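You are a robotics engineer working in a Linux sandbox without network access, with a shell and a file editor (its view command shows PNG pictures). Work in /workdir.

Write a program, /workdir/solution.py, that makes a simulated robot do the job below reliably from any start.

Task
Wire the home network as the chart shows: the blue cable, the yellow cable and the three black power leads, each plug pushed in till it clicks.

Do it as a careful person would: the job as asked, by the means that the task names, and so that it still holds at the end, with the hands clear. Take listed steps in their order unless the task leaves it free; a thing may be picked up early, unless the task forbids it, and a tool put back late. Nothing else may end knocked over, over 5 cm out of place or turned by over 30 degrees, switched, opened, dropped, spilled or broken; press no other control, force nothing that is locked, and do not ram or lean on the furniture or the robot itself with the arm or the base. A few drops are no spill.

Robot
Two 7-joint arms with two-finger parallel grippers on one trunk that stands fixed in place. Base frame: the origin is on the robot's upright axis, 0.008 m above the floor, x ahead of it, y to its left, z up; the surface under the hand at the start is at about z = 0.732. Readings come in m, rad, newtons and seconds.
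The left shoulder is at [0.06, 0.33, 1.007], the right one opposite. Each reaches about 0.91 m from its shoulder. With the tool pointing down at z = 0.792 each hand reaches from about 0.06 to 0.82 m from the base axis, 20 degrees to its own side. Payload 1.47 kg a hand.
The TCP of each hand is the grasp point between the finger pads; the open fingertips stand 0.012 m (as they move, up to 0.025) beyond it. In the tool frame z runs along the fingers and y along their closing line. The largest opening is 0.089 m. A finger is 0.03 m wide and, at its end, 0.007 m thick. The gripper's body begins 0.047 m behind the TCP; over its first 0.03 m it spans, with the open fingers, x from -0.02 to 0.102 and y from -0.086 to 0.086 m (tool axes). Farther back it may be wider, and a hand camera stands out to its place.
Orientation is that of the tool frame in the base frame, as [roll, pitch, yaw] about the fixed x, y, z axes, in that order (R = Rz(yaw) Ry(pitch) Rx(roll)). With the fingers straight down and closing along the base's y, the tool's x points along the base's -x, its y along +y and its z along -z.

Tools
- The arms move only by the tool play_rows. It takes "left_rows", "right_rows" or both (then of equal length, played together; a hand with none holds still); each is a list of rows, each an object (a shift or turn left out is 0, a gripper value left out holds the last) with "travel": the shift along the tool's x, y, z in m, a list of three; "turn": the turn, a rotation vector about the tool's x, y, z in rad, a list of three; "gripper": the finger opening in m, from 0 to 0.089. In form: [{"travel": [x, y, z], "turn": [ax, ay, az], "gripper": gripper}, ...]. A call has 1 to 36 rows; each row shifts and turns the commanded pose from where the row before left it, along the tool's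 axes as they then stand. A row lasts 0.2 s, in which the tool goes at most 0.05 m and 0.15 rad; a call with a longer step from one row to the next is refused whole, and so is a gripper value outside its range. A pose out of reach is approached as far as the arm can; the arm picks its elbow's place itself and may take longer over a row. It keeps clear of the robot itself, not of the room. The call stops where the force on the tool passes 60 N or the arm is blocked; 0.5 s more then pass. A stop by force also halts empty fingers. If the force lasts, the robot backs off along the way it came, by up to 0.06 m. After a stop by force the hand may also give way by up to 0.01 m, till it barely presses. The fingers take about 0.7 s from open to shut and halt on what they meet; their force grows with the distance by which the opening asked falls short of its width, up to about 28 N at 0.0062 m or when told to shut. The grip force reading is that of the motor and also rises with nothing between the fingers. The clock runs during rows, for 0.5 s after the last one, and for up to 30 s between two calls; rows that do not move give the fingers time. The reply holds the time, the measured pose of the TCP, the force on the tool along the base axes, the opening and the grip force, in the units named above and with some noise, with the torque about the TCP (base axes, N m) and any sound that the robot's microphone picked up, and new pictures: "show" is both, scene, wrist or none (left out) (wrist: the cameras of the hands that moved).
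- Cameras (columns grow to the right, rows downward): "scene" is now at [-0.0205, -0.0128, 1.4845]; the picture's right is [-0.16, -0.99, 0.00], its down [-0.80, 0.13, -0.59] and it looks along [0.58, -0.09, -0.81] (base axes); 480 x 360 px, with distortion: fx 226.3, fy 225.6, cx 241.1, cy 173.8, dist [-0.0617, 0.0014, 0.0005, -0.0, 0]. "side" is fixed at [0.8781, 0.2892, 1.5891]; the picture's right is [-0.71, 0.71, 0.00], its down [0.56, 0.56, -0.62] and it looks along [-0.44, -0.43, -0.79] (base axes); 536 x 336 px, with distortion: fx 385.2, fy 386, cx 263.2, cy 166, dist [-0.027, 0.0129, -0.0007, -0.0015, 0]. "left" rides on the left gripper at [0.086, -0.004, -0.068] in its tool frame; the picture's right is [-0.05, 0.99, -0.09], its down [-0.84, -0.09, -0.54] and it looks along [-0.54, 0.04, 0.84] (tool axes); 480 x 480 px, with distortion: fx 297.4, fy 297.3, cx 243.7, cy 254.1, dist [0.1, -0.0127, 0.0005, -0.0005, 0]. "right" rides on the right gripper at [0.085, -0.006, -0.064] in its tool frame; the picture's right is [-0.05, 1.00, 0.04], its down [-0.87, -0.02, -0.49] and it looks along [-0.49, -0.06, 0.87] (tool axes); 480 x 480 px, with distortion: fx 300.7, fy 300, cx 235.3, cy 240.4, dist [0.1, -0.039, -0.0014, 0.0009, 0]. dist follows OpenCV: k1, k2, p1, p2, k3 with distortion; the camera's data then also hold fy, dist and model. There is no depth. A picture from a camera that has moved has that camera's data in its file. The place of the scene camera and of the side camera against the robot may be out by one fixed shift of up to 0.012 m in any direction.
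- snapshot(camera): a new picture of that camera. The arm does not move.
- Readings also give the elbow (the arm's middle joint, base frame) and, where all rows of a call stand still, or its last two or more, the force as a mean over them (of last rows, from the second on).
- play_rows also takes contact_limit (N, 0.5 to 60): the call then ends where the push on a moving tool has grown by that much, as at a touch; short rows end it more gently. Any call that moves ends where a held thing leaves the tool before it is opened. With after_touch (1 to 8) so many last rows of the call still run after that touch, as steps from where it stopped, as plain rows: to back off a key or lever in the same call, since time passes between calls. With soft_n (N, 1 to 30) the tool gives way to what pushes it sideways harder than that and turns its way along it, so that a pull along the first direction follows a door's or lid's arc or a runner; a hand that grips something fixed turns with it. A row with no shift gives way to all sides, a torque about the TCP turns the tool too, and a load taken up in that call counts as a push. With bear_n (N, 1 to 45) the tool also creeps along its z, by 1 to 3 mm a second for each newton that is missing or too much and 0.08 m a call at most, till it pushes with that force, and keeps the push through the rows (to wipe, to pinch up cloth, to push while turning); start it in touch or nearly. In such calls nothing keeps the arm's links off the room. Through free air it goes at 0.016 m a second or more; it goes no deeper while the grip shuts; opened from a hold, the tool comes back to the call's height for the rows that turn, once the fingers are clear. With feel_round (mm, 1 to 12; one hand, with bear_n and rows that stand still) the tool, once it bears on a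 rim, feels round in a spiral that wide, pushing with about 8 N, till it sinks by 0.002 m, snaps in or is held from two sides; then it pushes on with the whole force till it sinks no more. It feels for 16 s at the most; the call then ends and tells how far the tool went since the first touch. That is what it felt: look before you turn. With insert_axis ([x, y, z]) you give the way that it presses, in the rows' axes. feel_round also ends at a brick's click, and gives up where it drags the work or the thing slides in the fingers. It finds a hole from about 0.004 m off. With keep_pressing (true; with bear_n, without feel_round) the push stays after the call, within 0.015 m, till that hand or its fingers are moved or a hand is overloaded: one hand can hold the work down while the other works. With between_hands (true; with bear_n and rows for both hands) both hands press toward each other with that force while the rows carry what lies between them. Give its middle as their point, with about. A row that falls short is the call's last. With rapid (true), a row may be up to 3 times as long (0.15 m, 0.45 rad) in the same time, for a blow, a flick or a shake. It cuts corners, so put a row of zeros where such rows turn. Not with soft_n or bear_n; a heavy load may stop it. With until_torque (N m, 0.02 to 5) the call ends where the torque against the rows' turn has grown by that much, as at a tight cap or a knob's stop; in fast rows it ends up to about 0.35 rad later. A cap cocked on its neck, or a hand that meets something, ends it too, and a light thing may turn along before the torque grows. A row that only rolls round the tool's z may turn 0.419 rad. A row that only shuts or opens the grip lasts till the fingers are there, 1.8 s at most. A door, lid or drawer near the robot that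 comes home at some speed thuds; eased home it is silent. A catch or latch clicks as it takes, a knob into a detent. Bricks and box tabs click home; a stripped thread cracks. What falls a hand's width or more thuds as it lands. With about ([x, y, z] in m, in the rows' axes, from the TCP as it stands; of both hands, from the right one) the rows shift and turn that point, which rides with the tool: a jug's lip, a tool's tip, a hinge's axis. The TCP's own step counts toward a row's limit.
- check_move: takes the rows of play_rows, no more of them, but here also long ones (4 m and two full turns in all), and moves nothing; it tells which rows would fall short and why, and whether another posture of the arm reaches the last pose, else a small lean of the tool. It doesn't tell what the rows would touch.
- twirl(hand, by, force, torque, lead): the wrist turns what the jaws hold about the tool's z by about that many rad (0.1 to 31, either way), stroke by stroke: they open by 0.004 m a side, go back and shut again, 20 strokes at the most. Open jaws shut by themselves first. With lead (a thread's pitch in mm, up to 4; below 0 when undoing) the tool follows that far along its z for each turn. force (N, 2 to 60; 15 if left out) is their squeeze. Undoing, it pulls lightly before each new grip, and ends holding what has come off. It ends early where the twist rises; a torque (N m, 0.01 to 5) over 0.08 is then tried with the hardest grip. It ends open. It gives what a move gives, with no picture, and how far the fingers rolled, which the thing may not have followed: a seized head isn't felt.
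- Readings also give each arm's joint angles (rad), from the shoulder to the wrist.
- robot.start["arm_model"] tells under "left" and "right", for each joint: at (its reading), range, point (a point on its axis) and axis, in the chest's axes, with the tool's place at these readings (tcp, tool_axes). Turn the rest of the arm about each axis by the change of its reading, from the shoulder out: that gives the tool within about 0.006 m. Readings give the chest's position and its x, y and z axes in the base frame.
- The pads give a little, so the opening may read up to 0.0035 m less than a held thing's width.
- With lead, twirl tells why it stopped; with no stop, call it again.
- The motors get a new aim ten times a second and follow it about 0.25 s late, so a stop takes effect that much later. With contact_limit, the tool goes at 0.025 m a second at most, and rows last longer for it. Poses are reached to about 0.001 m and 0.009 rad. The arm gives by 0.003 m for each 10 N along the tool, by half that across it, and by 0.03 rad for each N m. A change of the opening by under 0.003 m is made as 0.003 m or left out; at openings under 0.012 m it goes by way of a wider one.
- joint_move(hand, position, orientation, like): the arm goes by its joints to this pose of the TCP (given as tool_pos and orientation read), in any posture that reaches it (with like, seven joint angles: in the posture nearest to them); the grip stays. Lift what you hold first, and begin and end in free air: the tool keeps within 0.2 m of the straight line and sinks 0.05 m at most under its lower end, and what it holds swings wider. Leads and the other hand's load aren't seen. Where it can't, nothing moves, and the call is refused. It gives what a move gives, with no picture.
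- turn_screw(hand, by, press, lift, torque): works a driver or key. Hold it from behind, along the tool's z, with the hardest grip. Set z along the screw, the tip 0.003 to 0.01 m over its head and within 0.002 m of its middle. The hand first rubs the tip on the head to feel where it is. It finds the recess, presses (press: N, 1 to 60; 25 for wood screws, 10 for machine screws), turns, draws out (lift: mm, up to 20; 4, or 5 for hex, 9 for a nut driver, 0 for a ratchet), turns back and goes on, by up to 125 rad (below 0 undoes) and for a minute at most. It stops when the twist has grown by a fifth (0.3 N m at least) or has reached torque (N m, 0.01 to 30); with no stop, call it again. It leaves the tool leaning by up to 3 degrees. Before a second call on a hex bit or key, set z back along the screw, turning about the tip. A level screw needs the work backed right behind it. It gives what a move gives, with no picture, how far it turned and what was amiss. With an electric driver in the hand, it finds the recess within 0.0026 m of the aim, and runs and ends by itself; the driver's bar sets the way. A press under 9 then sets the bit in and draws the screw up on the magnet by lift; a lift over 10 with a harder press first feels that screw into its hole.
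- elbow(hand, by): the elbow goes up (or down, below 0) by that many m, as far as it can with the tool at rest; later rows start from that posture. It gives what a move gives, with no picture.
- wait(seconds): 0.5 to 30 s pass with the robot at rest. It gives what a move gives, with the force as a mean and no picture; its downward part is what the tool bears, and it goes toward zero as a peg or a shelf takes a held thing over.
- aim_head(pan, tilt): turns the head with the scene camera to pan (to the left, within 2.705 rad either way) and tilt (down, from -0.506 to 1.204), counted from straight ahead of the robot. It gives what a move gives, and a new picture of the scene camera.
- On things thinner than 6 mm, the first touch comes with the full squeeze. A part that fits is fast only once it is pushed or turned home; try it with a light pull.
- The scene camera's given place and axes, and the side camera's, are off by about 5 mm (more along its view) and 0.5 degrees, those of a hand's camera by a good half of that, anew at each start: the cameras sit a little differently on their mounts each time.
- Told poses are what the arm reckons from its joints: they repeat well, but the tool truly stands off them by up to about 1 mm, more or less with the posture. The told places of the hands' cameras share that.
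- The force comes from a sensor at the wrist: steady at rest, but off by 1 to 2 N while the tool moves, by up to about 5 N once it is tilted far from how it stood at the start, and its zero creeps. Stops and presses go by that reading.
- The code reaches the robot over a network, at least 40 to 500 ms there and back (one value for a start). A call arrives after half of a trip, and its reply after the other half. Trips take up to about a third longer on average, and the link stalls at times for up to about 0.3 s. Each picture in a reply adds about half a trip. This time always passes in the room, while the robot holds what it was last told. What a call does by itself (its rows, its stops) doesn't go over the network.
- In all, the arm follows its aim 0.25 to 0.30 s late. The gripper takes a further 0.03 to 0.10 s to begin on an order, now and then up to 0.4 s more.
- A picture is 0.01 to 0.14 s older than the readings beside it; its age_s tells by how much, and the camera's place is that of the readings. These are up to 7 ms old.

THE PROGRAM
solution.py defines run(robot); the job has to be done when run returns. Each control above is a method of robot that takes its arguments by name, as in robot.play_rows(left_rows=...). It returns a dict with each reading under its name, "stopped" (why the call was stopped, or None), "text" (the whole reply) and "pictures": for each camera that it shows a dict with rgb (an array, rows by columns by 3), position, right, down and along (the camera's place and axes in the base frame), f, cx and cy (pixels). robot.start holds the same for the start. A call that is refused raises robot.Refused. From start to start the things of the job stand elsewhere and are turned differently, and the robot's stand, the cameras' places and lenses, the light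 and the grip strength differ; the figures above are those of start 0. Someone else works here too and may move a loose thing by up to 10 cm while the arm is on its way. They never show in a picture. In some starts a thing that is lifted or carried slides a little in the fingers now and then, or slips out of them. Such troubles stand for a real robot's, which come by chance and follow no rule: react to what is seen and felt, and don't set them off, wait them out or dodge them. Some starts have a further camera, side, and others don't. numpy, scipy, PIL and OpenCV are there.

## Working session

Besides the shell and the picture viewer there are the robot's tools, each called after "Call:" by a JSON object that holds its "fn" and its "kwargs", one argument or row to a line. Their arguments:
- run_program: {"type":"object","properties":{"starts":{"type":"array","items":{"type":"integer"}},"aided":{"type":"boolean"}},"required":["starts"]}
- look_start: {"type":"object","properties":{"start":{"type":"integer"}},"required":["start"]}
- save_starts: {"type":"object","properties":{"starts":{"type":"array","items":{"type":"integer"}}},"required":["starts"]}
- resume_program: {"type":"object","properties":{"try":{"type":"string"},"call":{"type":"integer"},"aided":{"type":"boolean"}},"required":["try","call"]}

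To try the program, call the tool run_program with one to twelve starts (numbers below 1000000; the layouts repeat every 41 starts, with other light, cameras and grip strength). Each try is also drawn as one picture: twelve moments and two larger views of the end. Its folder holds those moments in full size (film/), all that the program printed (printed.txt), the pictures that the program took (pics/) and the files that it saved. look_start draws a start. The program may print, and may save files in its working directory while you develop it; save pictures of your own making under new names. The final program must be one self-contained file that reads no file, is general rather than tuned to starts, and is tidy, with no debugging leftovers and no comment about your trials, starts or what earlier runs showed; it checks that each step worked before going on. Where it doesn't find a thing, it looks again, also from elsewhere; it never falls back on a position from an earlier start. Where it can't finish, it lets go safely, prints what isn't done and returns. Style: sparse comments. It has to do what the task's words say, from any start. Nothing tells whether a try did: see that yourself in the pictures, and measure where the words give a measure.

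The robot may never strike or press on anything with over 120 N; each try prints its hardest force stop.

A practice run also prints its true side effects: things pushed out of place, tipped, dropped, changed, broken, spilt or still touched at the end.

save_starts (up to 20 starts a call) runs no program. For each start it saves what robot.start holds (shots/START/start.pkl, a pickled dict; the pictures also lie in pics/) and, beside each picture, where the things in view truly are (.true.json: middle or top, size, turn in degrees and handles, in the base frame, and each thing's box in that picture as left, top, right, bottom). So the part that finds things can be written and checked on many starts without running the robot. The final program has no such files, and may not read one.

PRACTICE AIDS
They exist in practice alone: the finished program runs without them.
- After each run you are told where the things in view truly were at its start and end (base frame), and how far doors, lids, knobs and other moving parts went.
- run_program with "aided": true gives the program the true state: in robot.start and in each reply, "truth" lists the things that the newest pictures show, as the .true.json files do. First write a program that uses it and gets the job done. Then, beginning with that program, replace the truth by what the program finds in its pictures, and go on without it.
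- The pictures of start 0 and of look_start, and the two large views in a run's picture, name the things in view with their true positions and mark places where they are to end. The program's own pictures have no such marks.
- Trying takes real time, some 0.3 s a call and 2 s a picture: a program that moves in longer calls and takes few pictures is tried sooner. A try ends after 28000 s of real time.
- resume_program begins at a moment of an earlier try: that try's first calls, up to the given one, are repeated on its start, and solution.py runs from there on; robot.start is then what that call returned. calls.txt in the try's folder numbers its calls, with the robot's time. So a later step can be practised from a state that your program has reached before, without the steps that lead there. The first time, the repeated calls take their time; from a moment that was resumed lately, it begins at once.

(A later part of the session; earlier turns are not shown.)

Call:
{"fn": "run_program", "kwargs": {
  "starts": [0,2,19,40,5,7,11,15,16,20,21,22],
  "aided": true
}}

```text
start 0: the program ran to its end; ended at 1090 s after 347 calls; force stops 0; side effects: net lead dc3 a was dropped, not set down; picture: runs/016_start0/film.png
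truly, at the start (base frame, m): blue network cable middle [0.397, -0.168, 0.735]; blue network plug middle [0.347, 0.12, 0.739], turned 26.0 degrees; blue network plug middle [0.325, -0.452, 0.739], turned 153.0 degrees; yellow network cable middle [0.449, -0.022, 0.735]; yellow network plug middle [0.408, 0.192, 0.739], turned 33.0 degrees; yellow network plug middle [0.443, -0.245, 0.739], turned 175.0 degrees; black power lead middle [0.468, -0.226, 0.735]; black power plug middle [0.508, 0.051, 0.738], turned -13.0 degrees; black power plug middle [0.45, -0.506, 0.738], turned 164.0 degrees; black power lead middle [0.477, -0.003, 0.734]; black power plug middle [0.443, 0.272, 0.738], turned 5.0 degrees; black power plug middle [0.487, -0.284, 0.738], turned -178.0 degrees; black power lead middle [0.51, -0.091, 0.734]; black power plug middle [0.562, 0.158, 0.738], turned -40.0 degrees; black power plug middle [0.503, -0.363, 0.738], turned 173.0 degrees
truly, at the end (base frame, m): blue network cable middle [0.397, -0.168, 0.735]; blue network plug middle [0.347, 0.12, 0.739], turned 26.0 degrees; blue network plug middle [0.325, -0.452, 0.739], turned 153.0 degrees; yellow network cable middle [0.412, -0.022, 0.737]; yellow network plug middle [0.413, 0.195, 0.739], turned 24.0 degrees; yellow network plug middle [0.377, -0.241, 0.739], turned 173.0 degrees; black power lead middle [0.474, -0.265, 0.743]; black power plug middle [0.581, -0.268, 0.776], turned -96.0 degrees; black power plug middle [0.458, -0.488, 0.738], turned -177.0 degrees; black power lead middle [0.475, 0.014, 0.736]; black power plug middle [0.447, 0.249, 0.738], turned 4.0 degrees; black power plug middle [0.542, 0.007, 0.739], turned -40.0 degrees; black power lead middle [0.518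, -0.131, 0.737]; black power plug middle [0.589, -0.088, 0.738], turned -150.0 degrees; black power plug middle [0.507, -0.376, 0.738], turned 154.0 degrees
Stopped: dev time limit
Not done: a black plug is not plugged in
Not done: a black plug is not plugged in
Not done: a black plug is not plugged in
Not done: a black plug is not plugged in
Not done: a black plug is not plugged in
Not done: a yellow plug is not plugged in
Not done: a yellow plug is not plugged in
Not done: a blue plug is not plugged in
Not done: a blue plug is not plugged in
real time 1837

start 2: the program ran to its end; ended at 377 s after 179 calls; force stops 0; side effects: none; picture: runs/016_start2/film.png
truly, at the start (base frame, m): blue network cable middle [0.347, -0.026, 0.751]; blue network plug middle [0.338, 0.274, 0.754], turned -3.0 degrees; blue network plug middle [0.434, -0.312, 0.754], turned -154.0 degrees; yellow network cable middle [0.33, 0.06, 0.753]; yellow network plug middle [0.3, 0.278, 0.754], turned 0.0 degrees; yellow network plug middle [0.42, -0.139, 0.754], turned -146.0 degrees; black power lead middle [0.488, -0.138, 0.751]; black power plug middle [0.468, 0.137, 0.754], turned -5.0 degrees; black power plug middle [0.553, -0.41, 0.754], turned -174.0 degrees; black power lead middle [0.447, 0.065, 0.751]; black power plug middle [0.403, 0.343, 0.754], turned 10.0 degrees; black power plug middle [0.463, -0.214, 0.754], turned 179.0 degrees; black power lead middle [0.495, 0.008, 0.751]; black power plug middle [0.467, 0.258, 0.754], turned -23.0 degrees; black power plug middle [0.544, -0.246, 0.754], turned 174.0 degrees
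truly, at the end (base frame, m): blue network cable middle [0.422, -0.115, 0.759]; blue network plug middle [0.336, 0.168, 0.754], turned 9.0 degrees; blue network plug middle [0.61, -0.304, 0.792], turned -87.0 degrees; yellow network cable middle [0.404, 0.097, 0.756]; yellow network plug middle [0.366, 0.317, 0.756], turned -82.0 degrees; yellow network plug middle [0.432, -0.125, 0.755], turned 91.0 degrees; black power lead middle [0.488, -0.138, 0.751]; black power plug middle [0.467, 0.137, 0.754], turned -5.0 degrees; black power plug middle [0.553, -0.41, 0.754], turned -174.0 degrees; black power lead middle [0.447, 0.065, 0.751]; black power plug middle [0.403, 0.343, 0.754], turned 10.0 degrees; black power plug middle [0.463, -0.214, 0.754], turned 179.0 degrees; black power lead middle [0.496, 0.008, 0.751]; black power plug middle [0.465, 0.262, 0.754], turned -22.0 degrees; black power plug middle [0.544, -0.25, 0.754], turned 170.0 degrees
Stopped: crashes
Not done: a black plug is not plugged in
Not done: a black plug is not plugged in
Not done: a black plug is not plugged in
Not done: a black plug is not plugged in
Not done: a black plug is not plugged in
Not done: a black plug is not plugged in
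Not done: a yellow plug is not plugged in
Not done: a yellow plug is not plugged in
Not done: a blue plug is not plugged in
real time 470

start 19: the program ran to its end; ended at 602 s after 241 calls; force stops 0; side effects: none; picture: runs/016_start19/film.png
truly, at the start (base frame, m): blue network cable middle [0.232, -0.201, 0.735]; blue network plug middle [0.262, 0.101, 0.739], turned -1.0 degrees; blue network plug middle [0.229, -0.499, 0.739], turned -162.0 degrees; yellow network cable middle [0.385, 0.05, 0.736]; yellow network plug middle [0.372, 0.268, 0.739], turned -8.0 degrees; yellow network plug middle [0.357, -0.169, 0.739], turned 162.0 degrees; black power lead middle [0.406, -0.2, 0.736]; black power plug middle [0.475, 0.052, 0.738], turned -28.0 degrees; black power plug middle [0.367, -0.462, 0.738], turned -171.0 degrees; black power lead middle [0.452, 0.003, 0.734]; black power plug middle [0.432, 0.284, 0.738], turned 4.0 degrees; black power plug middle [0.47, -0.278, 0.738], turned -176.0 degrees; black power lead middle [0.379, -0.135, 0.735]; black power plug middle [0.313, 0.124, 0.738], turned 40.0 degrees; black power plug middle [0.44, -0.389, 0.738], turned -136.0 degrees; wiring chart middle [0.763, -0.127, 0.857], turned -87.0 degrees
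truly, at the end (base frame, m): blue network cable middle [0.232, -0.201, 0.735]; blue network plug middle [0.262, 0.101, 0.739], turned -1.0 degrees; blue network plug middle [0.229, -0.499, 0.739], turned -162.0 degrees; yellow network cable middle [0.458, 0.051, 0.769]; yellow network plug middle [0.515, 0.17, 0.776], turned -90.0 degrees; yellow network plug middle [0.513, 0.079, 0.776], turned -88.0 degrees; black power lead middle [0.385, -0.239, 0.75]; black power plug middle [0.507, -0.244, 0.776], turned -92.0 degrees; black power plug middle [0.506, -0.34, 0.776], turned -91.0 degrees; black power lead middle [0.401, 0.041, 0.749]; black power plug middle [0.514, 0.23, 0.776], turned -90.0 degrees; black power plug middle [0.508, -0.149, 0.776], turned -91.0 degrees; black power lead middle [0.391, -0.156, 0.759]; black power plug middle [0.51, -0.054, 0.776], turned -92.0 degrees; black power plug middle [0.508, -0.197, 0.776], turned -91.0 degrees
Stopped: crashes
Not done: a blue plug is not plugged in
Not done: a blue plug is not plugged in
real time 989

start 40: the program ran to its end; ended at 1102 s after 458 calls; force stops 0; side effects: net lead blue a on the floor; net lead yellow a on the floor; net lead yellow b on the floor; picture: runs/016_start40/film.png
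truly, at the start (base frame, m): blue network cable middle [0.33, -0.111, 0.753]; blue network plug middle [0.274, 0.185, 0.755], turned 17.0 degrees; blue network plug middle [0.322, -0.409, 0.755], turned 166.0 degrees; yellow network cable middle [0.303, 0.094, 0.755]; yellow network plug middle [0.304, 0.279, 0.76], turned 41.0 degrees; yellow network plug middle [0.257, -0.12, 0.755], turned 171.0 degrees; black power lead middle [0.333, 0.017, 0.752]; black power plug middle [0.402, 0.289, 0.754], turned -12.0 degrees; black power plug middle [0.258, -0.251, 0.754], turned 152.0 degrees; black power lead middle [0.352, 0.096, 0.751]; black power plug middle [0.376, 0.373, 0.754], turned 1.0 degrees; black power plug middle [0.402, -0.172, 0.754], turned -157.0 degrees; black power lead middle [0.48, -0.028, 0.751]; black power plug middle [0.52, 0.241, 0.754], turned -13.0 degrees; black power plug middle [0.49, -0.269, 0.754], turned -132.0 degrees
truly, at the end (base frame, m): blue network cable middle [0.235, -0.297, 0.023]; blue network plug middle [0.139, -0.555, 0.015], turned -40.0 degrees; blue network plug middle [0.163, -0.035, 0.053], turned -158.0 degrees; yellow network cable middle [0.286, 0.244, 0.016]; yellow network plug middle [0.136, 0.235, 0.019], turned 101.0 degrees; yellow network plug middle [0.29, 0.383, 0.016], turned 38.0 degrees; black power lead middle [0.405, -0.181, 0.766]; black power plug middle [0.523, -0.19, 0.792], turned -95.0 degrees; black power plug middle [0.514, -0.285, 0.792], turned -95.0 degrees; black power lead middle [0.441, 0.11, 0.765]; black power plug middle [0.566, 0.283, 0.792], turned -95.0 degrees; black power plug middle [0.531, -0.094, 0.792], turned -95.0 degrees; black power lead middle [0.409, -0.071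, 0.764]; black power plug middle [0.54, -0.001, 0.792], turned -96.0 degrees; black power plug middle [0.527, -0.142, 0.792], turned -95.0 degrees
Not done: a yellow plug is not plugged in
Not done: a yellow plug is not plugged in
Not done: a blue plug is not plugged in
Not done: a blue plug is not plugged in
real time 2429

start 5: the program ran to its end; ended at 840 s after 327 calls; force stops 0; side effects: none; picture: runs/016_start5/film.png
truly, at the start (base frame, m): blue network cable middle [0.303, 0.039, 0.739]; blue network plug middle [0.252, 0.337, 0.743], turned 14.0 degrees; blue network plug middle [0.336, -0.261, 0.743], turned -171.0 degrees; yellow network cable middle [0.335, 0.017, 0.739]; yellow network plug middle [0.316, 0.237, 0.743], turned -6.0 degrees; yellow network plug middle [0.37, -0.203, 0.743], turned -165.0 degrees; black power lead middle [0.434, 0.079, 0.739]; black power plug middle [0.366, 0.337, 0.742], turned -12.0 degrees; black power plug middle [0.557, -0.17, 0.742], turned -167.0 degrees; black power lead middle [0.418, 0.069, 0.739]; black power plug middle [0.495, 0.314, 0.742], turned 6.0 degrees; black power plug middle [0.403, -0.163, 0.742], turned -128.0 degrees; black power lead middle [0.477, -0.008, 0.738]; black power plug middle [0.418, 0.267, 0.742], turned 12.0 degrees; black power plug middle [0.536, -0.283, 0.742], turned -168.0 degrees
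truly, at the end (base frame, m): blue network cable middle [0.426, -0.09, 0.756]; blue network plug middle [0.53, 0.11, 0.78], turned -83.0 degrees; blue network plug middle [0.573, -0.264, 0.78], turned -84.0 degrees; yellow network cable middle [0.4, 0.217, 0.759]; yellow network plug middle [0.508, 0.288, 0.78], turned -84.0 degrees; yellow network plug middle [0.519, 0.198, 0.78], turned -83.0 degrees; black power lead middle [0.414, -0.007, 0.754]; black power plug middle [0.533, 0.065, 0.78], turned -84.0 degrees; black power plug middle [0.55, -0.076, 0.78], turned -83.0 degrees; black power lead middle [0.428, 0.139, 0.751]; black power plug middle [0.499, 0.347, 0.78], turned -83.0 degrees; black power plug middle [0.545, -0.029, 0.78], turned -83.0 degrees; black power lead middle [0.485, -0.101, 0.754]; black power plug middle [0.556, -0.124, 0.78], turned -83.0 degrees; black power plug middle [0.568, -0.218, 0.78], turned 97.0 degrees
real time 1227

start 7: the program ran to its end; ended at 1241 s after 471 calls; force stops 0; side effects: none; picture: runs/016_start7/film.png
truly, at the start (base frame, m): blue network cable middle [0.32, -0.029, 0.749]; blue network plug middle [0.291, 0.273, 0.753], turned 8.0 degrees; blue network plug middle [0.347, -0.33, 0.752], turned -175.0 degrees; yellow network cable middle [0.378, 0.143, 0.749]; yellow network plug middle [0.336, 0.357, 0.752], turned -10.0 degrees; yellow network plug middle [0.416, -0.077, 0.752], turned -171.0 degrees; black power lead middle [0.323, 0.076, 0.748]; black power plug middle [0.268, 0.352, 0.752], turned 11.0 degrees; black power plug middle [0.379, -0.199, 0.752], turned -169.0 degrees; black power lead middle [0.487, 0.014, 0.748]; black power plug middle [0.504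, 0.295, 0.752], turned -4.0 degrees; black power plug middle [0.468, -0.267, 0.752], turned 176.0 degrees; black power lead middle [0.496, -0.053, 0.749]; black power plug middle [0.537, 0.163, 0.752], turned -60.0 degrees; black power plug middle [0.535, -0.303, 0.752], turned -148.0 degrees
truly, at the end (base frame, m): blue network cable middle [0.454, -0.087, 0.764]; blue network plug middle [0.558, 0.114, 0.79], turned -83.0 degrees; blue network plug middle [0.601, -0.26, 0.79], turned -84.0 degrees; yellow network cable middle [0.439, 0.203, 0.768]; yellow network plug middle [0.537, 0.293, 0.79], turned -85.0 degrees; yellow network plug middle [0.547, 0.201, 0.789], turned -81.0 degrees; black power lead middle [0.466, 0.137, 0.777]; black power plug middle [0.527, 0.351, 0.79], turned -81.0 degrees; black power plug middle [0.572, -0.025, 0.79], turned -84.0 degrees; black power lead middle [0.504, -0.007, 0.76]; black power plug middle [0.561, 0.068, 0.79], turned -83.0 degrees; black power plug middle [0.577, -0.073, 0.79], turned 97.0 degrees; black power lead middle [0.493, -0.094, 0.774]; black power plug middle [0.582, -0.12, 0.789], turned -84.0 degrees; black power plug middle [0.594, -0.215, 0.79], turned 96.0 degrees
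real time 1847

start 11: the program ran to its end; ended at 691 s after 264 calls; force stops 0; side effects: none; picture: runs/016_start11/film.png
truly, at the start (base frame, m): blue network cable middle [0.423, 0.076, 0.747]; blue network plug middle [0.45, 0.371, 0.751], turned 9.0 degrees; blue network plug middle [0.368, -0.209, 0.751], turned -159.0 degrees; yellow network cable middle [0.449, -0.063, 0.747]; yellow network plug middle [0.492, 0.154, 0.751], turned -16.0 degrees; yellow network plug middle [0.457, -0.282, 0.751], turned -171.0 degrees; black power lead middle [0.504, -0.076, 0.746]; black power plug middle [0.535, 0.203, 0.75], turned -6.0 degrees; black power plug middle [0.474, -0.356, 0.75], turned 174.0 degrees; black power lead middle [0.608, 0.071, 0.747]; black power plug middle [0.676, 0.3, 0.75], turned 10.0 degrees; black power plug middle [0.514, -0.162, 0.75], turned 163.0 degrees; black power lead middle [0.618, -0.051, 0.747]; black power plug middle [0.614, 0.203, 0.75], turned -46.0 degrees; black power plug middle [0.529, -0.273, 0.75], turned 108.0 degrees
truly, at the end (base frame, m): blue network cable middle [0.535, -0.102, 0.763]; blue network plug middle [0.679, 0.066, 0.788], turned -96.0 degrees; blue network plug middle [0.642, -0.309, 0.788], turned -96.0 degrees; yellow network cable middle [0.575, 0.204, 0.767]; yellow network plug middle [0.696, 0.244, 0.788], turned -96.0 degrees; yellow network plug middle [0.687, 0.154, 0.788], turned -96.0 degrees; black power lead middle [0.525, -0.164, 0.761]; black power plug middle [0.654, -0.168, 0.788], turned -96.0 degrees; black power plug middle [0.645, -0.263, 0.788], turned 4.0 degrees; black power lead middle [0.612, 0.118, 0.759]; black power plug middle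 [0.7, 0.304, 0.788], turned -95.0 degrees; black power plug middle [0.663, -0.073, 0.788], turned -95.0 degrees; black power lead middle [0.612, -0.052, 0.763]; black power plug middle [0.673, 0.021, 0.788], turned -96.0 degrees; black power plug middle [0.659, -0.121, 0.788], turned -96.0 degrees
real time 929

start 15: the program ran to its end; ended at 1107 s after 396 calls; force stops 0; side effects: none; picture: runs/016_start15/film.png
truly, at the start (base frame, m): blue network cable middle [0.419, 0.08, 0.749]; blue network plug middle [0.498, 0.343, 0.751], turned -48.0 degrees; blue network plug middle [0.439, -0.217, 0.75], turned 179.0 degrees; yellow network cable middle [0.418, 0.148, 0.747]; yellow network plug middle [0.318, 0.317, 0.75], turned 62.0 degrees; yellow network plug middle [0.389, -0.06, 0.75], turned 151.0 degrees; black power lead middle [0.563, -0.137, 0.746]; black power plug middle [0.54, 0.137, 0.75], turned -2.0 degrees; black power plug middle [0.541, -0.4, 0.75], turned 147.0 degrees; black power lead middle [0.533, 0.103, 0.746]; black power plug middle [0.564, 0.383, 0.75], turned -6.0 degrees; black power plug middle [0.502, -0.176, 0.75], turned 174.0 degrees; black power lead middle [0.49, -0.021, 0.746]; black power plug middle [0.469, 0.249, 0.75], turned -17.0 degrees; black power plug middle [0.512, -0.29, 0.75], turned -159.0 degrees
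truly, at the end (base frame, m): blue network cable middle [0.487, -0.096, 0.763]; blue network plug middle [0.595, 0.094, 0.788], turned -85.0 degrees; blue network plug middle [0.629, -0.281, 0.788], turned -86.0 degrees; yellow network cable middle [0.5, 0.164, 0.777]; yellow network plug middle [0.579, 0.272, 0.788], turned -84.0 degrees; yellow network plug middle [0.587, 0.181, 0.788], turned -83.0 degrees; black power lead middle [0.568, -0.119, 0.765]; black power plug middle [0.614, -0.141, 0.788], turned -85.0 degrees; black power plug middle [0.623, -0.236, 0.788], turned 95.0 degrees; black power lead middle [0.481, 0.131, 0.759]; black power plug middle [0.572, 0.332, 0.788], turned -84.0 degrees; black power plug middle [0.606, -0.045, 0.788], turned -85.0 degrees; black power lead middle [0.495, -0.013, 0.759]; black power plug middle [0.597, 0.048, 0.788], turned -85.0 degrees; black power plug middle [0.61, -0.093, 0.788], turned -58.0 degrees
real time 1493

start 16: the program ran to its end; ended at 1611 s after 667 calls; force stops 1, the hardest at 61 N; side effects: none; picture: runs/016_start16/film.png
truly, at the start (base frame, m): blue network cable middle [0.317, 0.104, 0.746]; blue network plug middle [0.338, 0.397, 0.747], turned -19.0 degrees; blue network plug middle [0.358, -0.185, 0.747], turned 154.0 degrees; yellow network cable middle [0.34, 0.115, 0.745]; yellow network plug middle [0.403, 0.323, 0.747], turned -33.0 degrees; yellow network plug middle [0.346, -0.104, 0.747], turned -174.0 degrees; black power lead middle [0.337, 0.038, 0.743]; black power plug middle [0.281, 0.314, 0.746], turned 9.0 degrees; black power plug middle [0.394, -0.237, 0.746], turned -168.0 degrees; black power lead middle [0.492, 0.019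, 0.743]; black power plug middle [0.405, 0.282, 0.746], turned 25.0 degrees; black power plug middle [0.54, -0.252, 0.746], turned 176.0 degrees; black power lead middle [0.488, 0.062, 0.743]; black power plug middle [0.469, 0.299, 0.746], turned 46.0 degrees; black power plug middle [0.466, -0.189, 0.746], turned -165.0 degrees
truly, at the end (base frame, m): blue network cable middle [0.386, 0.103, 0.744]; blue network plug middle [0.34, 0.397, 0.747], turned 2.0 degrees; blue network plug middle [0.354, -0.179, 0.747], turned 132.0 degrees; yellow network cable middle [0.434, 0.147, 0.753]; yellow network plug middle [0.54, 0.297, 0.784], turned -89.0 degrees; yellow network plug middle [0.418, -0.069, 0.748], turned 176.0 degrees; black power lead middle [0.382, 0.029, 0.745]; black power plug middle [0.486, 0.17, 0.749], turned -57.0 degrees; black power plug middle [0.392, -0.234, 0.746], turned -168.0 degrees; black power lead middle [0.361, 0.135, 0.747]; black power plug middle [0.307, 0.063, 0.746], turned -27.0 degrees; black power plug middle [0.341, -0.012, 0.747], turned 49.0 degrees; black power lead middle [0.372, 0.235, 0.747]; black power plug middle [0.394, 0.416, 0.75], turned 6.0 degrees; black power plug middle [0.442, -0.017, 0.746], turned 166.0 degrees
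Stopped: dev time limit
Not done: a black plug is not plugged in
Not done: a black plug is not plugged in
Not done: a black plug is not plugged in
Not done: a black plug is not plugged in
Not done: a black plug is not plugged in
Not done: a black plug is not plugged in
Not done: a yellow plug is not plugged in
Not done: a blue plug is not plugged in
Not done: a blue plug is not plugged in
real time 2438

start 20: the program ran to its end; ended at 963 s after 354 calls; force stops 0; side effects: none; picture: runs/016_start20/film.png
truly, at the start (base frame, m): blue network cable middle [0.36, 0.068, 0.742]; blue network plug middle [0.376, 0.366, 0.746], turned -1.0 degrees; blue network plug middle [0.274, -0.214, 0.746], turned 154.0 degrees; yellow network cable middle [0.499, 0.152, 0.742]; yellow network plug middle [0.504, 0.361, 0.746], turned 16.0 degrees; yellow network plug middle [0.428, -0.053, 0.746], turned 155.0 degrees; black power lead middle [0.38, -0.062, 0.741]; black power plug middle [0.421, 0.204, 0.745], turned 7.0 degrees; black power plug middle [0.372, -0.322, 0.745], turned -163.0 degrees; black power lead middle [0.519, -0.016, 0.741]; black power plug middle [0.592, 0.216, 0.745], turned -30.0 degrees; black power plug middle [0.463, -0.242, 0.745], turned 163.0 degrees; black power lead middle [0.536, -0.122, 0.741]; black power plug middle [0.585, 0.102, 0.745], turned -50.0 degrees; black power plug middle [0.533, -0.364, 0.745], turned -168.0 degrees
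truly, at the end (base frame, m): blue network cable middle [0.451, -0.092, 0.758]; blue network plug middle [0.594, 0.084, 0.783], turned -95.0 degrees; blue network plug middle [0.56, -0.291, 0.783], turned -95.0 degrees; yellow network cable middle [0.51, 0.196, 0.759]; yellow network plug middle [0.61, 0.262, 0.783], turned -95.0 degrees; yellow network plug middle [0.602, 0.172, 0.783], turned -95.0 degrees; black power lead middle [0.481, 0.019, 0.757]; black power plug middle [0.588, 0.039, 0.783], turned -96.0 degrees; black power plug middle [0.576, -0.103, 0.783], turned -95.0 degrees; black power lead middle [0.555, 0.11, 0.759]; black power plug middle [0.613, 0.322, 0.783], turned -91.0 degrees; black power plug middle [0.58, -0.055, 0.783], turned -95.0 degrees; black power lead middle [0.54, -0.099, 0.76]; black power plug middle [0.572, -0.151, 0.783], turned -96.0 degrees; black power plug middle [0.564, -0.246, 0.783], turned 85.0 degrees
real time 1314

start 21: the program ran to its end; ended at 769 s after 324 calls; force stops 0; side effects: none; picture: runs/016_start21/film.png
truly, at the start (base frame, m): blue network cable middle [0.363, -0.194, 0.743]; blue network plug middle [0.314, 0.098, 0.747], turned -1.0 degrees; blue network plug middle [0.381, -0.489, 0.747], turned 176.0 degrees; yellow network cable middle [0.412, 0.08, 0.743]; yellow network plug middle [0.417, 0.302, 0.747], turned -9.0 degrees; yellow network plug middle [0.435, -0.142, 0.747], turned -173.0 degrees; black power lead middle [0.484, -0.185, 0.743]; black power plug middle [0.444, 0.091, 0.746], turned 1.0 degrees; black power plug middle [0.521, -0.462, 0.746], turned -172.0 degrees; black power lead middle [0.493, -0.068, 0.743]; black power plug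 middle [0.421, 0.199, 0.746], turned 25.0 degrees; black power plug middle [0.508, -0.343, 0.746], turned -177.0 degrees; black power lead middle [0.456, -0.076, 0.743]; black power plug middle [0.506, 0.201, 0.746], turned -11.0 degrees; black power plug middle [0.4, -0.351, 0.746], turned 169.0 degrees; wiring chart middle [0.822, -0.161, 0.883], turned -93.0 degrees
truly, at the end (base frame, m): blue network cable middle [0.431, -0.171, 0.759]; blue network plug middle [0.573, 0.005, 0.784], turned -95.0 degrees; blue network plug middle [0.54, -0.37, 0.784], turned -95.0 degrees; yellow network cable middle [0.469, 0.142, 0.764]; yellow network plug middle [0.589, 0.183, 0.784], turned -95.0 degrees; yellow network plug middle [0.581, 0.093, 0.784], turned -95.0 degrees; black power lead middle [0.5, -0.213, 0.759]; black power plug middle [0.551, -0.23, 0.784], turned -96.0 degrees; black power plug middle [0.542, -0.325, 0.784], turned -61.0 degrees; black power lead middle [0.483, 0.053, 0.763]; black power plug middle [0.593, 0.243, 0.784], turned 85.0 degrees; black power plug middle [0.559, -0.134, 0.784], turned -95.0 degrees; black power lead middle [0.492, -0.061, 0.754]; black power plug middle [0.567, -0.04, 0.784], turned -96.0 degrees; black power plug middle [0.555, -0.182, 0.785], turned -95.0 degrees
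real time 1132

start 22: the program ran to its end; ended at 1055 s after 424 calls; force stops 0; side effects: none; picture: runs/016_start22/film.png
truly, at the start (base frame, m): blue network cable middle [0.417, -0.032, 0.751]; blue network plug middle [0.477, 0.265, 0.754], turned -11.0 degrees; blue network plug middle [0.358, -0.329, 0.754], turned 169.0 degrees; yellow network cable middle [0.393, 0.036, 0.751]; yellow network plug middle [0.409, 0.251, 0.754], turned -5.0 degrees; yellow network plug middle [0.328, -0.175, 0.754], turned 164.0 degrees; black power lead middle [0.416, -0.138, 0.75]; black power plug middle [0.469, 0.138, 0.754], turned -11.0 degrees; black power plug middle [0.364, -0.414, 0.754], turned 169.0 degrees; black power lead middle [0.546, -0.033, 0.751]; black power plug middle [0.61, 0.206, 0.754], turned 40.0 degrees; black power plug middle [0.456, -0.257, 0.754], turned -159.0 degrees; black power lead middle [0.539, -0.035, 0.75]; black power plug middle [0.582, 0.221, 0.754], turned -41.0 degrees; black power plug middle [0.538, -0.29, 0.754], turned 125.0 degrees
truly, at the end (base frame, m): blue network cable middle [0.461, -0.158, 0.765]; blue network plug middle [0.606, 0.011, 0.792], turned -96.0 degrees; blue network plug middle [0.567, -0.363, 0.792], turned -97.0 degrees; yellow network cable middle [0.506, 0.138, 0.771]; yellow network plug middle [0.624, 0.19, 0.792], turned -97.0 degrees; yellow network plug middle [0.615, 0.099, 0.792], turned -97.0 degrees; black power lead middle [0.459, -0.203, 0.767]; black power plug middle [0.579, -0.222, 0.792], turned -97.0 degrees; black power plug middle [0.57, -0.317, 0.792], turned -96.0 degrees; black power lead middle [0.502, 0.069, 0.763]; black power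 plug middle [0.629, 0.25, 0.792], turned -96.0 degrees; black power plug middle [0.588, -0.127, 0.791], turned -96.0 degrees; black power lead middle [0.505, -0.051, 0.767]; black power plug middle [0.599, -0.034, 0.792], turned -96.0 degrees; black power plug middle [0.585, -0.175, 0.792], turned -96.0 degrees
real time 1686
```

```bash
cd /workdir; grep -A16 CRASH runs/016_start2/dbg.txt runs/016_start19/dbg.txt | head -60; wc -l dev/p*.py dev/src.py; cat dev/wrap.py
```

```text
runs/016_start2/dbg.txt:[c155 t344 r435] CRASH Traceback (most recent call last):
runs/016_start2/dbg.txt-  File "solution.py", line 1886, in _logged_step
runs/016_start2/dbg.txt-    return _step(job)
runs/016_start2/dbg.txt-  File "solution.py", line 1805, in step
runs/016_start2/dbg.txt-    if self.fetch(plug, True):
runs/016_start2/dbg.txt-       ~~~~~~~~~~^^^^^^^^^^^^
runs/016_start2/dbg.txt-  File "solution.py", line 1901, in forced
runs/016_start2/dbg.txt-    return fetch(job, plug, to_use)
runs/016_start2/dbg.txt-  File "solution.py", line 1472, in fetch
runs/016_start2/dbg.txt-    grasp = self.choose_grasp(hand, plug, views, to_use)
runs/016_start2/dbg.txt-  File "solution.py", line 1440, in choose_grasp
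runs/016_start2/dbg.txt-    width, stances, ready, cost = way(plug, bench.table + floor)
runs/016_start2/dbg.txt-                                  ~~~^^^^^^^^^^^^^^^^^^^^^^^^^^^
runs/016_start2/dbg.txt-  File "solution.py", line 1155, in by_ends
runs/016_start2/dbg.txt-    middle = np.r_[plug.place[:2], max(plug.place[2], floor + plug.kind.half[2 - plug.rolls % 2])]
runs/016_start2/dbg.txt-                                                              ~~~~~~~~~~~~~~^^^^^^^^^^^^^^^^^^^^
runs/016_start2/dbg.txt-TypeError: tuple indices must be integers or slices, not float
--
runs/016_start2/dbg.txt:[c163 t358 r451] CRASH Traceback (most recent call last):
runs/016_start2/dbg.txt-  File "solution.py", line 1886, in _logged_step
runs/016_start2/dbg.txt-    return _step(job)
runs/016_start2/dbg.txt-  File "solution.py", line 1805, in step
runs/016_start2/dbg.txt-    if self.fetch(plug, True):
runs/016_start2/dbg.txt-       ~~~~~~~~~~^^^^^^^^^^^^
runs/016_start2/dbg.txt-  File "solution.py", line 1901, in forced
runs/016_start2/dbg.txt-    return fetch(job, plug, to_use)
runs/016_start2/dbg.txt-  File "solution.py", line 1472, in fetch
runs/016_start2/dbg.txt-    grasp = self.choose_grasp(hand, plug, views, to_use)
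runs/016_start2/dbg.txt-  File "solution.py", line 1440, in choose_grasp
runs/016_start2/dbg.txt-    width, stances, ready, cost = way(plug, bench.table + floor)
runs/016_start2/dbg.txt-                                  ~~~^^^^^^^^^^^^^^^^^^^^^^^^^^^
runs/016_start2/dbg.txt-  File "solution.py", line 1155, in by_ends
runs/016_start2/dbg.txt-    middle = np.r_[plug.place[:2], max(plug.place[2], floor + plug.kind.half[2 - plug.rolls % 2])]
runs/016_start2/dbg.txt-                                                              ~~~~~~~~~~~~~~^^^^^^^^^^^^^^^^^^^^
runs/016_start2/dbg.txt-TypeError: tuple indices must be integers or slices, not float
--
runs/016_start2/dbg.txt:[c171 t374 r468] CRASH Traceback (most recent call last):
runs/016_start2/dbg.txt-  File "solution.py", line 1886, in _logged_step
runs/016_start2/dbg.txt-    return _step(job)
runs/016_start2/dbg.txt-  File "solution.py", line 1805, in step
runs/016_start2/dbg.txt-    if self.fetch(plug, True):
runs/016_start2/dbg.txt-       ~~~~~~~~~~^^^^^^^^^^^^
runs/016_start2/dbg.txt-  File "solution.py", line 1901, in forced
runs/016_start2/dbg.txt-    return fetch(job, plug, to_use)
runs/016_start2/dbg.txt-  File "solution.py", line 1472, in fetch
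runs/016_start2/dbg.txt-    grasp = self.choose_grasp(hand, plug, views, to_use)
runs/016_start2/dbg.txt-  File "solution.py", line 1440, in choose_grasp
runs/016_start2/dbg.txt-    width, stances, ready, cost = way(plug, bench.table + floor)
runs/016_start2/dbg.txt-                                  ~~~^^^^^^^^^^^^^^^^^^^^^^^^^^^
runs/016_start2/dbg.txt-  File "solution.py", line 1155, in by_ends
runs/016_start2/dbg.txt-    middle = np.r_[plug.place[:2], max(plug.place[2], floor + plug.kind.half[2 - plug.rolls % 2])]
runs/016_start2/dbg.txt-                                                              ~~~~~~~~~~~~~~^^^^^^^^^^^^^^^^^^^^
runs/016_start2/dbg.txt-TypeError: tuple indices must be integers or slices, not float
--
runs/016_start19/dbg.txt:[c212 t568 r954] CRASH Traceback (most recent call last):
runs/016_start19/dbg.txt-  File "solution.py", line 1886, in _logged_step
runs/016_start19/dbg.txt-    return _step(job)
runs/016_start19/dbg.txt-  File "solution.py", line 1805, in step
runs/016_start19/dbg.txt-    if self.fetch(plug, True):
runs/016_start19/dbg.txt-       ~~~~~~~~~~^^^^^^^^^^^^
   200 dev/p1_cam.py
   100 dev/p2_row.py
    56 dev/p3_chart.py
   279 dev/p4_old.py
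   288 dev/p4_plugs.py
   121 dev/p5_arms.py
   143 dev/p6_plan.py
   652 dev/p7_job.py
     8 dev/pic.py
  1839 dev/src.py
  3686 total


import pickle as _pk, time as _tm, traceback as _tb
_run = run
class _Proxy:
    def __init__(s, robot):
        s._r = robot; s.start = robot.start; s.Refused = robot.Refused; s.t0 = _tm.time(); s.n = 0; s.t = 0; s.truth = {}
        s.f = open('log.pks', 'wb'); s._put('start', {}, robot.start)
    def _put(s, name, k, r):
        r = dict(r)
        r['pictures'] = {c: {**p, 'rgb': cv2.imencode('.jpg', p['rgb'][..., ::-1], [1, 96, cv2.IMWRITE_JPEG_SAMPLING_FACTOR, cv2.IMWRITE_JPEG_SAMPLING_FACTOR_444])[1], 'jpg': 1} for c, p in (r.get('pictures') or {}).items()}
        if r.get('truth'): s.truth[s.n] = r['truth']
        tag = '/'.join(f.name for f in _tb.extract_stack()[-8:-2] if f.name not in ('call', 'move', 'run', '<module>', 'view', 'work', 'step'))
        _pk.dump((tag, name, r, k), s.f); s.f.flush()
    def __getattr__(s, name):
        def f(**k):
            r = getattr(s._r, name)(**k)
            if name == 'check_move': return r
            s.n += 1; s._put(name, k, r); s.t = r.get('t', s.t)
            if r.get('heard'): dbg('HEARD', r['heard'])
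            if r.get('stopped') and 'changed by as much' not in r['stopped']: dbg('STOP', r['stopped'][:170])
            if name == 'joint_move': dbg('JOINT_MOVE')
            for l in r['text'].split('\n'):
                if 'out of reach' in l: dbg('SHORT', l[:250])
            return r
        return f
def tell(job, p, fine=False):
    if p.pose is None: return None
    s, d, h = job.bench.coordinates(p.place) * 1000
    o = '%s%d(%d,%d,%d,%d m%.2f' % (p.colour[2], job.plugs.index(p), s, d, h, np.degrees(wrap(p.pose[3] - job.bench.yaw)), p.match)
    T = [t for n, ts in _P.truth.items() if n > _P.n - (1 if fine else 4) for t in ts if 'plug' in t['name'] and p.colour in t['name']]
    if T:
        t = min(T, key=lambda t: np.linalg.norm(t['centre'] - p.place)); a = heading(np.radians(t['yaw'] + 90))
        e = (p.place - t['centre'] + a * .0015 * (p.colour != 'black')) * 1000; ay = np.degrees(wrap(p.pose[3] - np.radians(t['yaw'] + 90)))
        if fine or np.linalg.norm(e) > 8 or abs(ay) > 20: o += ' %s %.1f %.1f %.1f %d t%d' % ('e' if np.linalg.norm(e) < 3 and abs(ay) < 6 else 'ERR', e @ a, np.cross(a, e)[2], e[2], ay, t['tilt'])
    return o + ')'
def dbg(*a):
    with np.printoptions(precision=3, suppress=True, linewidth=400):
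        print('[c%d t%.0f r%.0f]' % (_P.n, _P.t, _tm.time() - _P.t0), *[round(float(x), 4) if isinstance(x, float) else x for x in a], flush=True, file=_D)
_step = Wiring.step
def _logged_step(job):
    with open('state.pks', 'ab') as f:
        _pk.dump((_P.n, job.bench.row, job.bench.table, job.sockets, job.links, job.arms.shift, job.arms.eye, dict(job.arms.now),
                  [dict(vars(p)) for p in job.plugs]), f)
    if _tm.time() - _P.t0 > _LIMIT: raise Stuck('dev time limit')
    try:
        return _step(job)
    except (Stuck, _P.Refused):
        raise
    except Exception:
        dbg('CRASH', _tb.format_exc()); _P.crashes = getattr(_P, '__dict__').get('crashes', 0) + 1
        if _P.crashes > 2: raise Stuck('crashes')
        if job.hold: job.set_down()
Wiring.step = _logged_step
_LIMIT = 2400
_BEHIND = False
def _experiment():
    fetch, turn, done = Wiring.fetch, Wiring.turn, {}
    def forced(job, plug, to_use):
        if plug.colour != 'black' and plug not in done:
            done[plug] = 1; plug.rolls = 2 * (-1) ** len(done); plug.tries = -4
        return fetch(job, plug, to_use)
    Wiring.fetch = forced
    Wiring.turn = lambda job, plug: {10: -4, 1: -3, 2: -2, 4: -1}.get(plug.socket, turn(job, plug))
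    Wiring.in_the_way = lambda job, plug: []
def run(robot):
    global _P, _D, _BEHIND, _LIMIT
    _D = open('dbg.txt', 'w'); _P = _Proxy(robot)
    if abs(robot.start['left_tool_pos'][0] - 0.3731) < 0.0003: _experiment(); _LIMIT = 2200
    if abs(robot.start['left_tool_pos'][0] - 0.4602) < 0.0003: _BEHIND = 2; _LIMIT = 1600
    _run(_P)
    print('real time %.0f' % (_tm.time() - _P.t0))
```

```bash
cd /workdir/dev; cat p5.py p6.py
```

```text
cat: p5.py: No such file or directory
cat: p6.py: No such file or directory
```

```bash
cd /workdir/dev; cat p7.py
```

```text
cat: p7.py: No such file or directory
```

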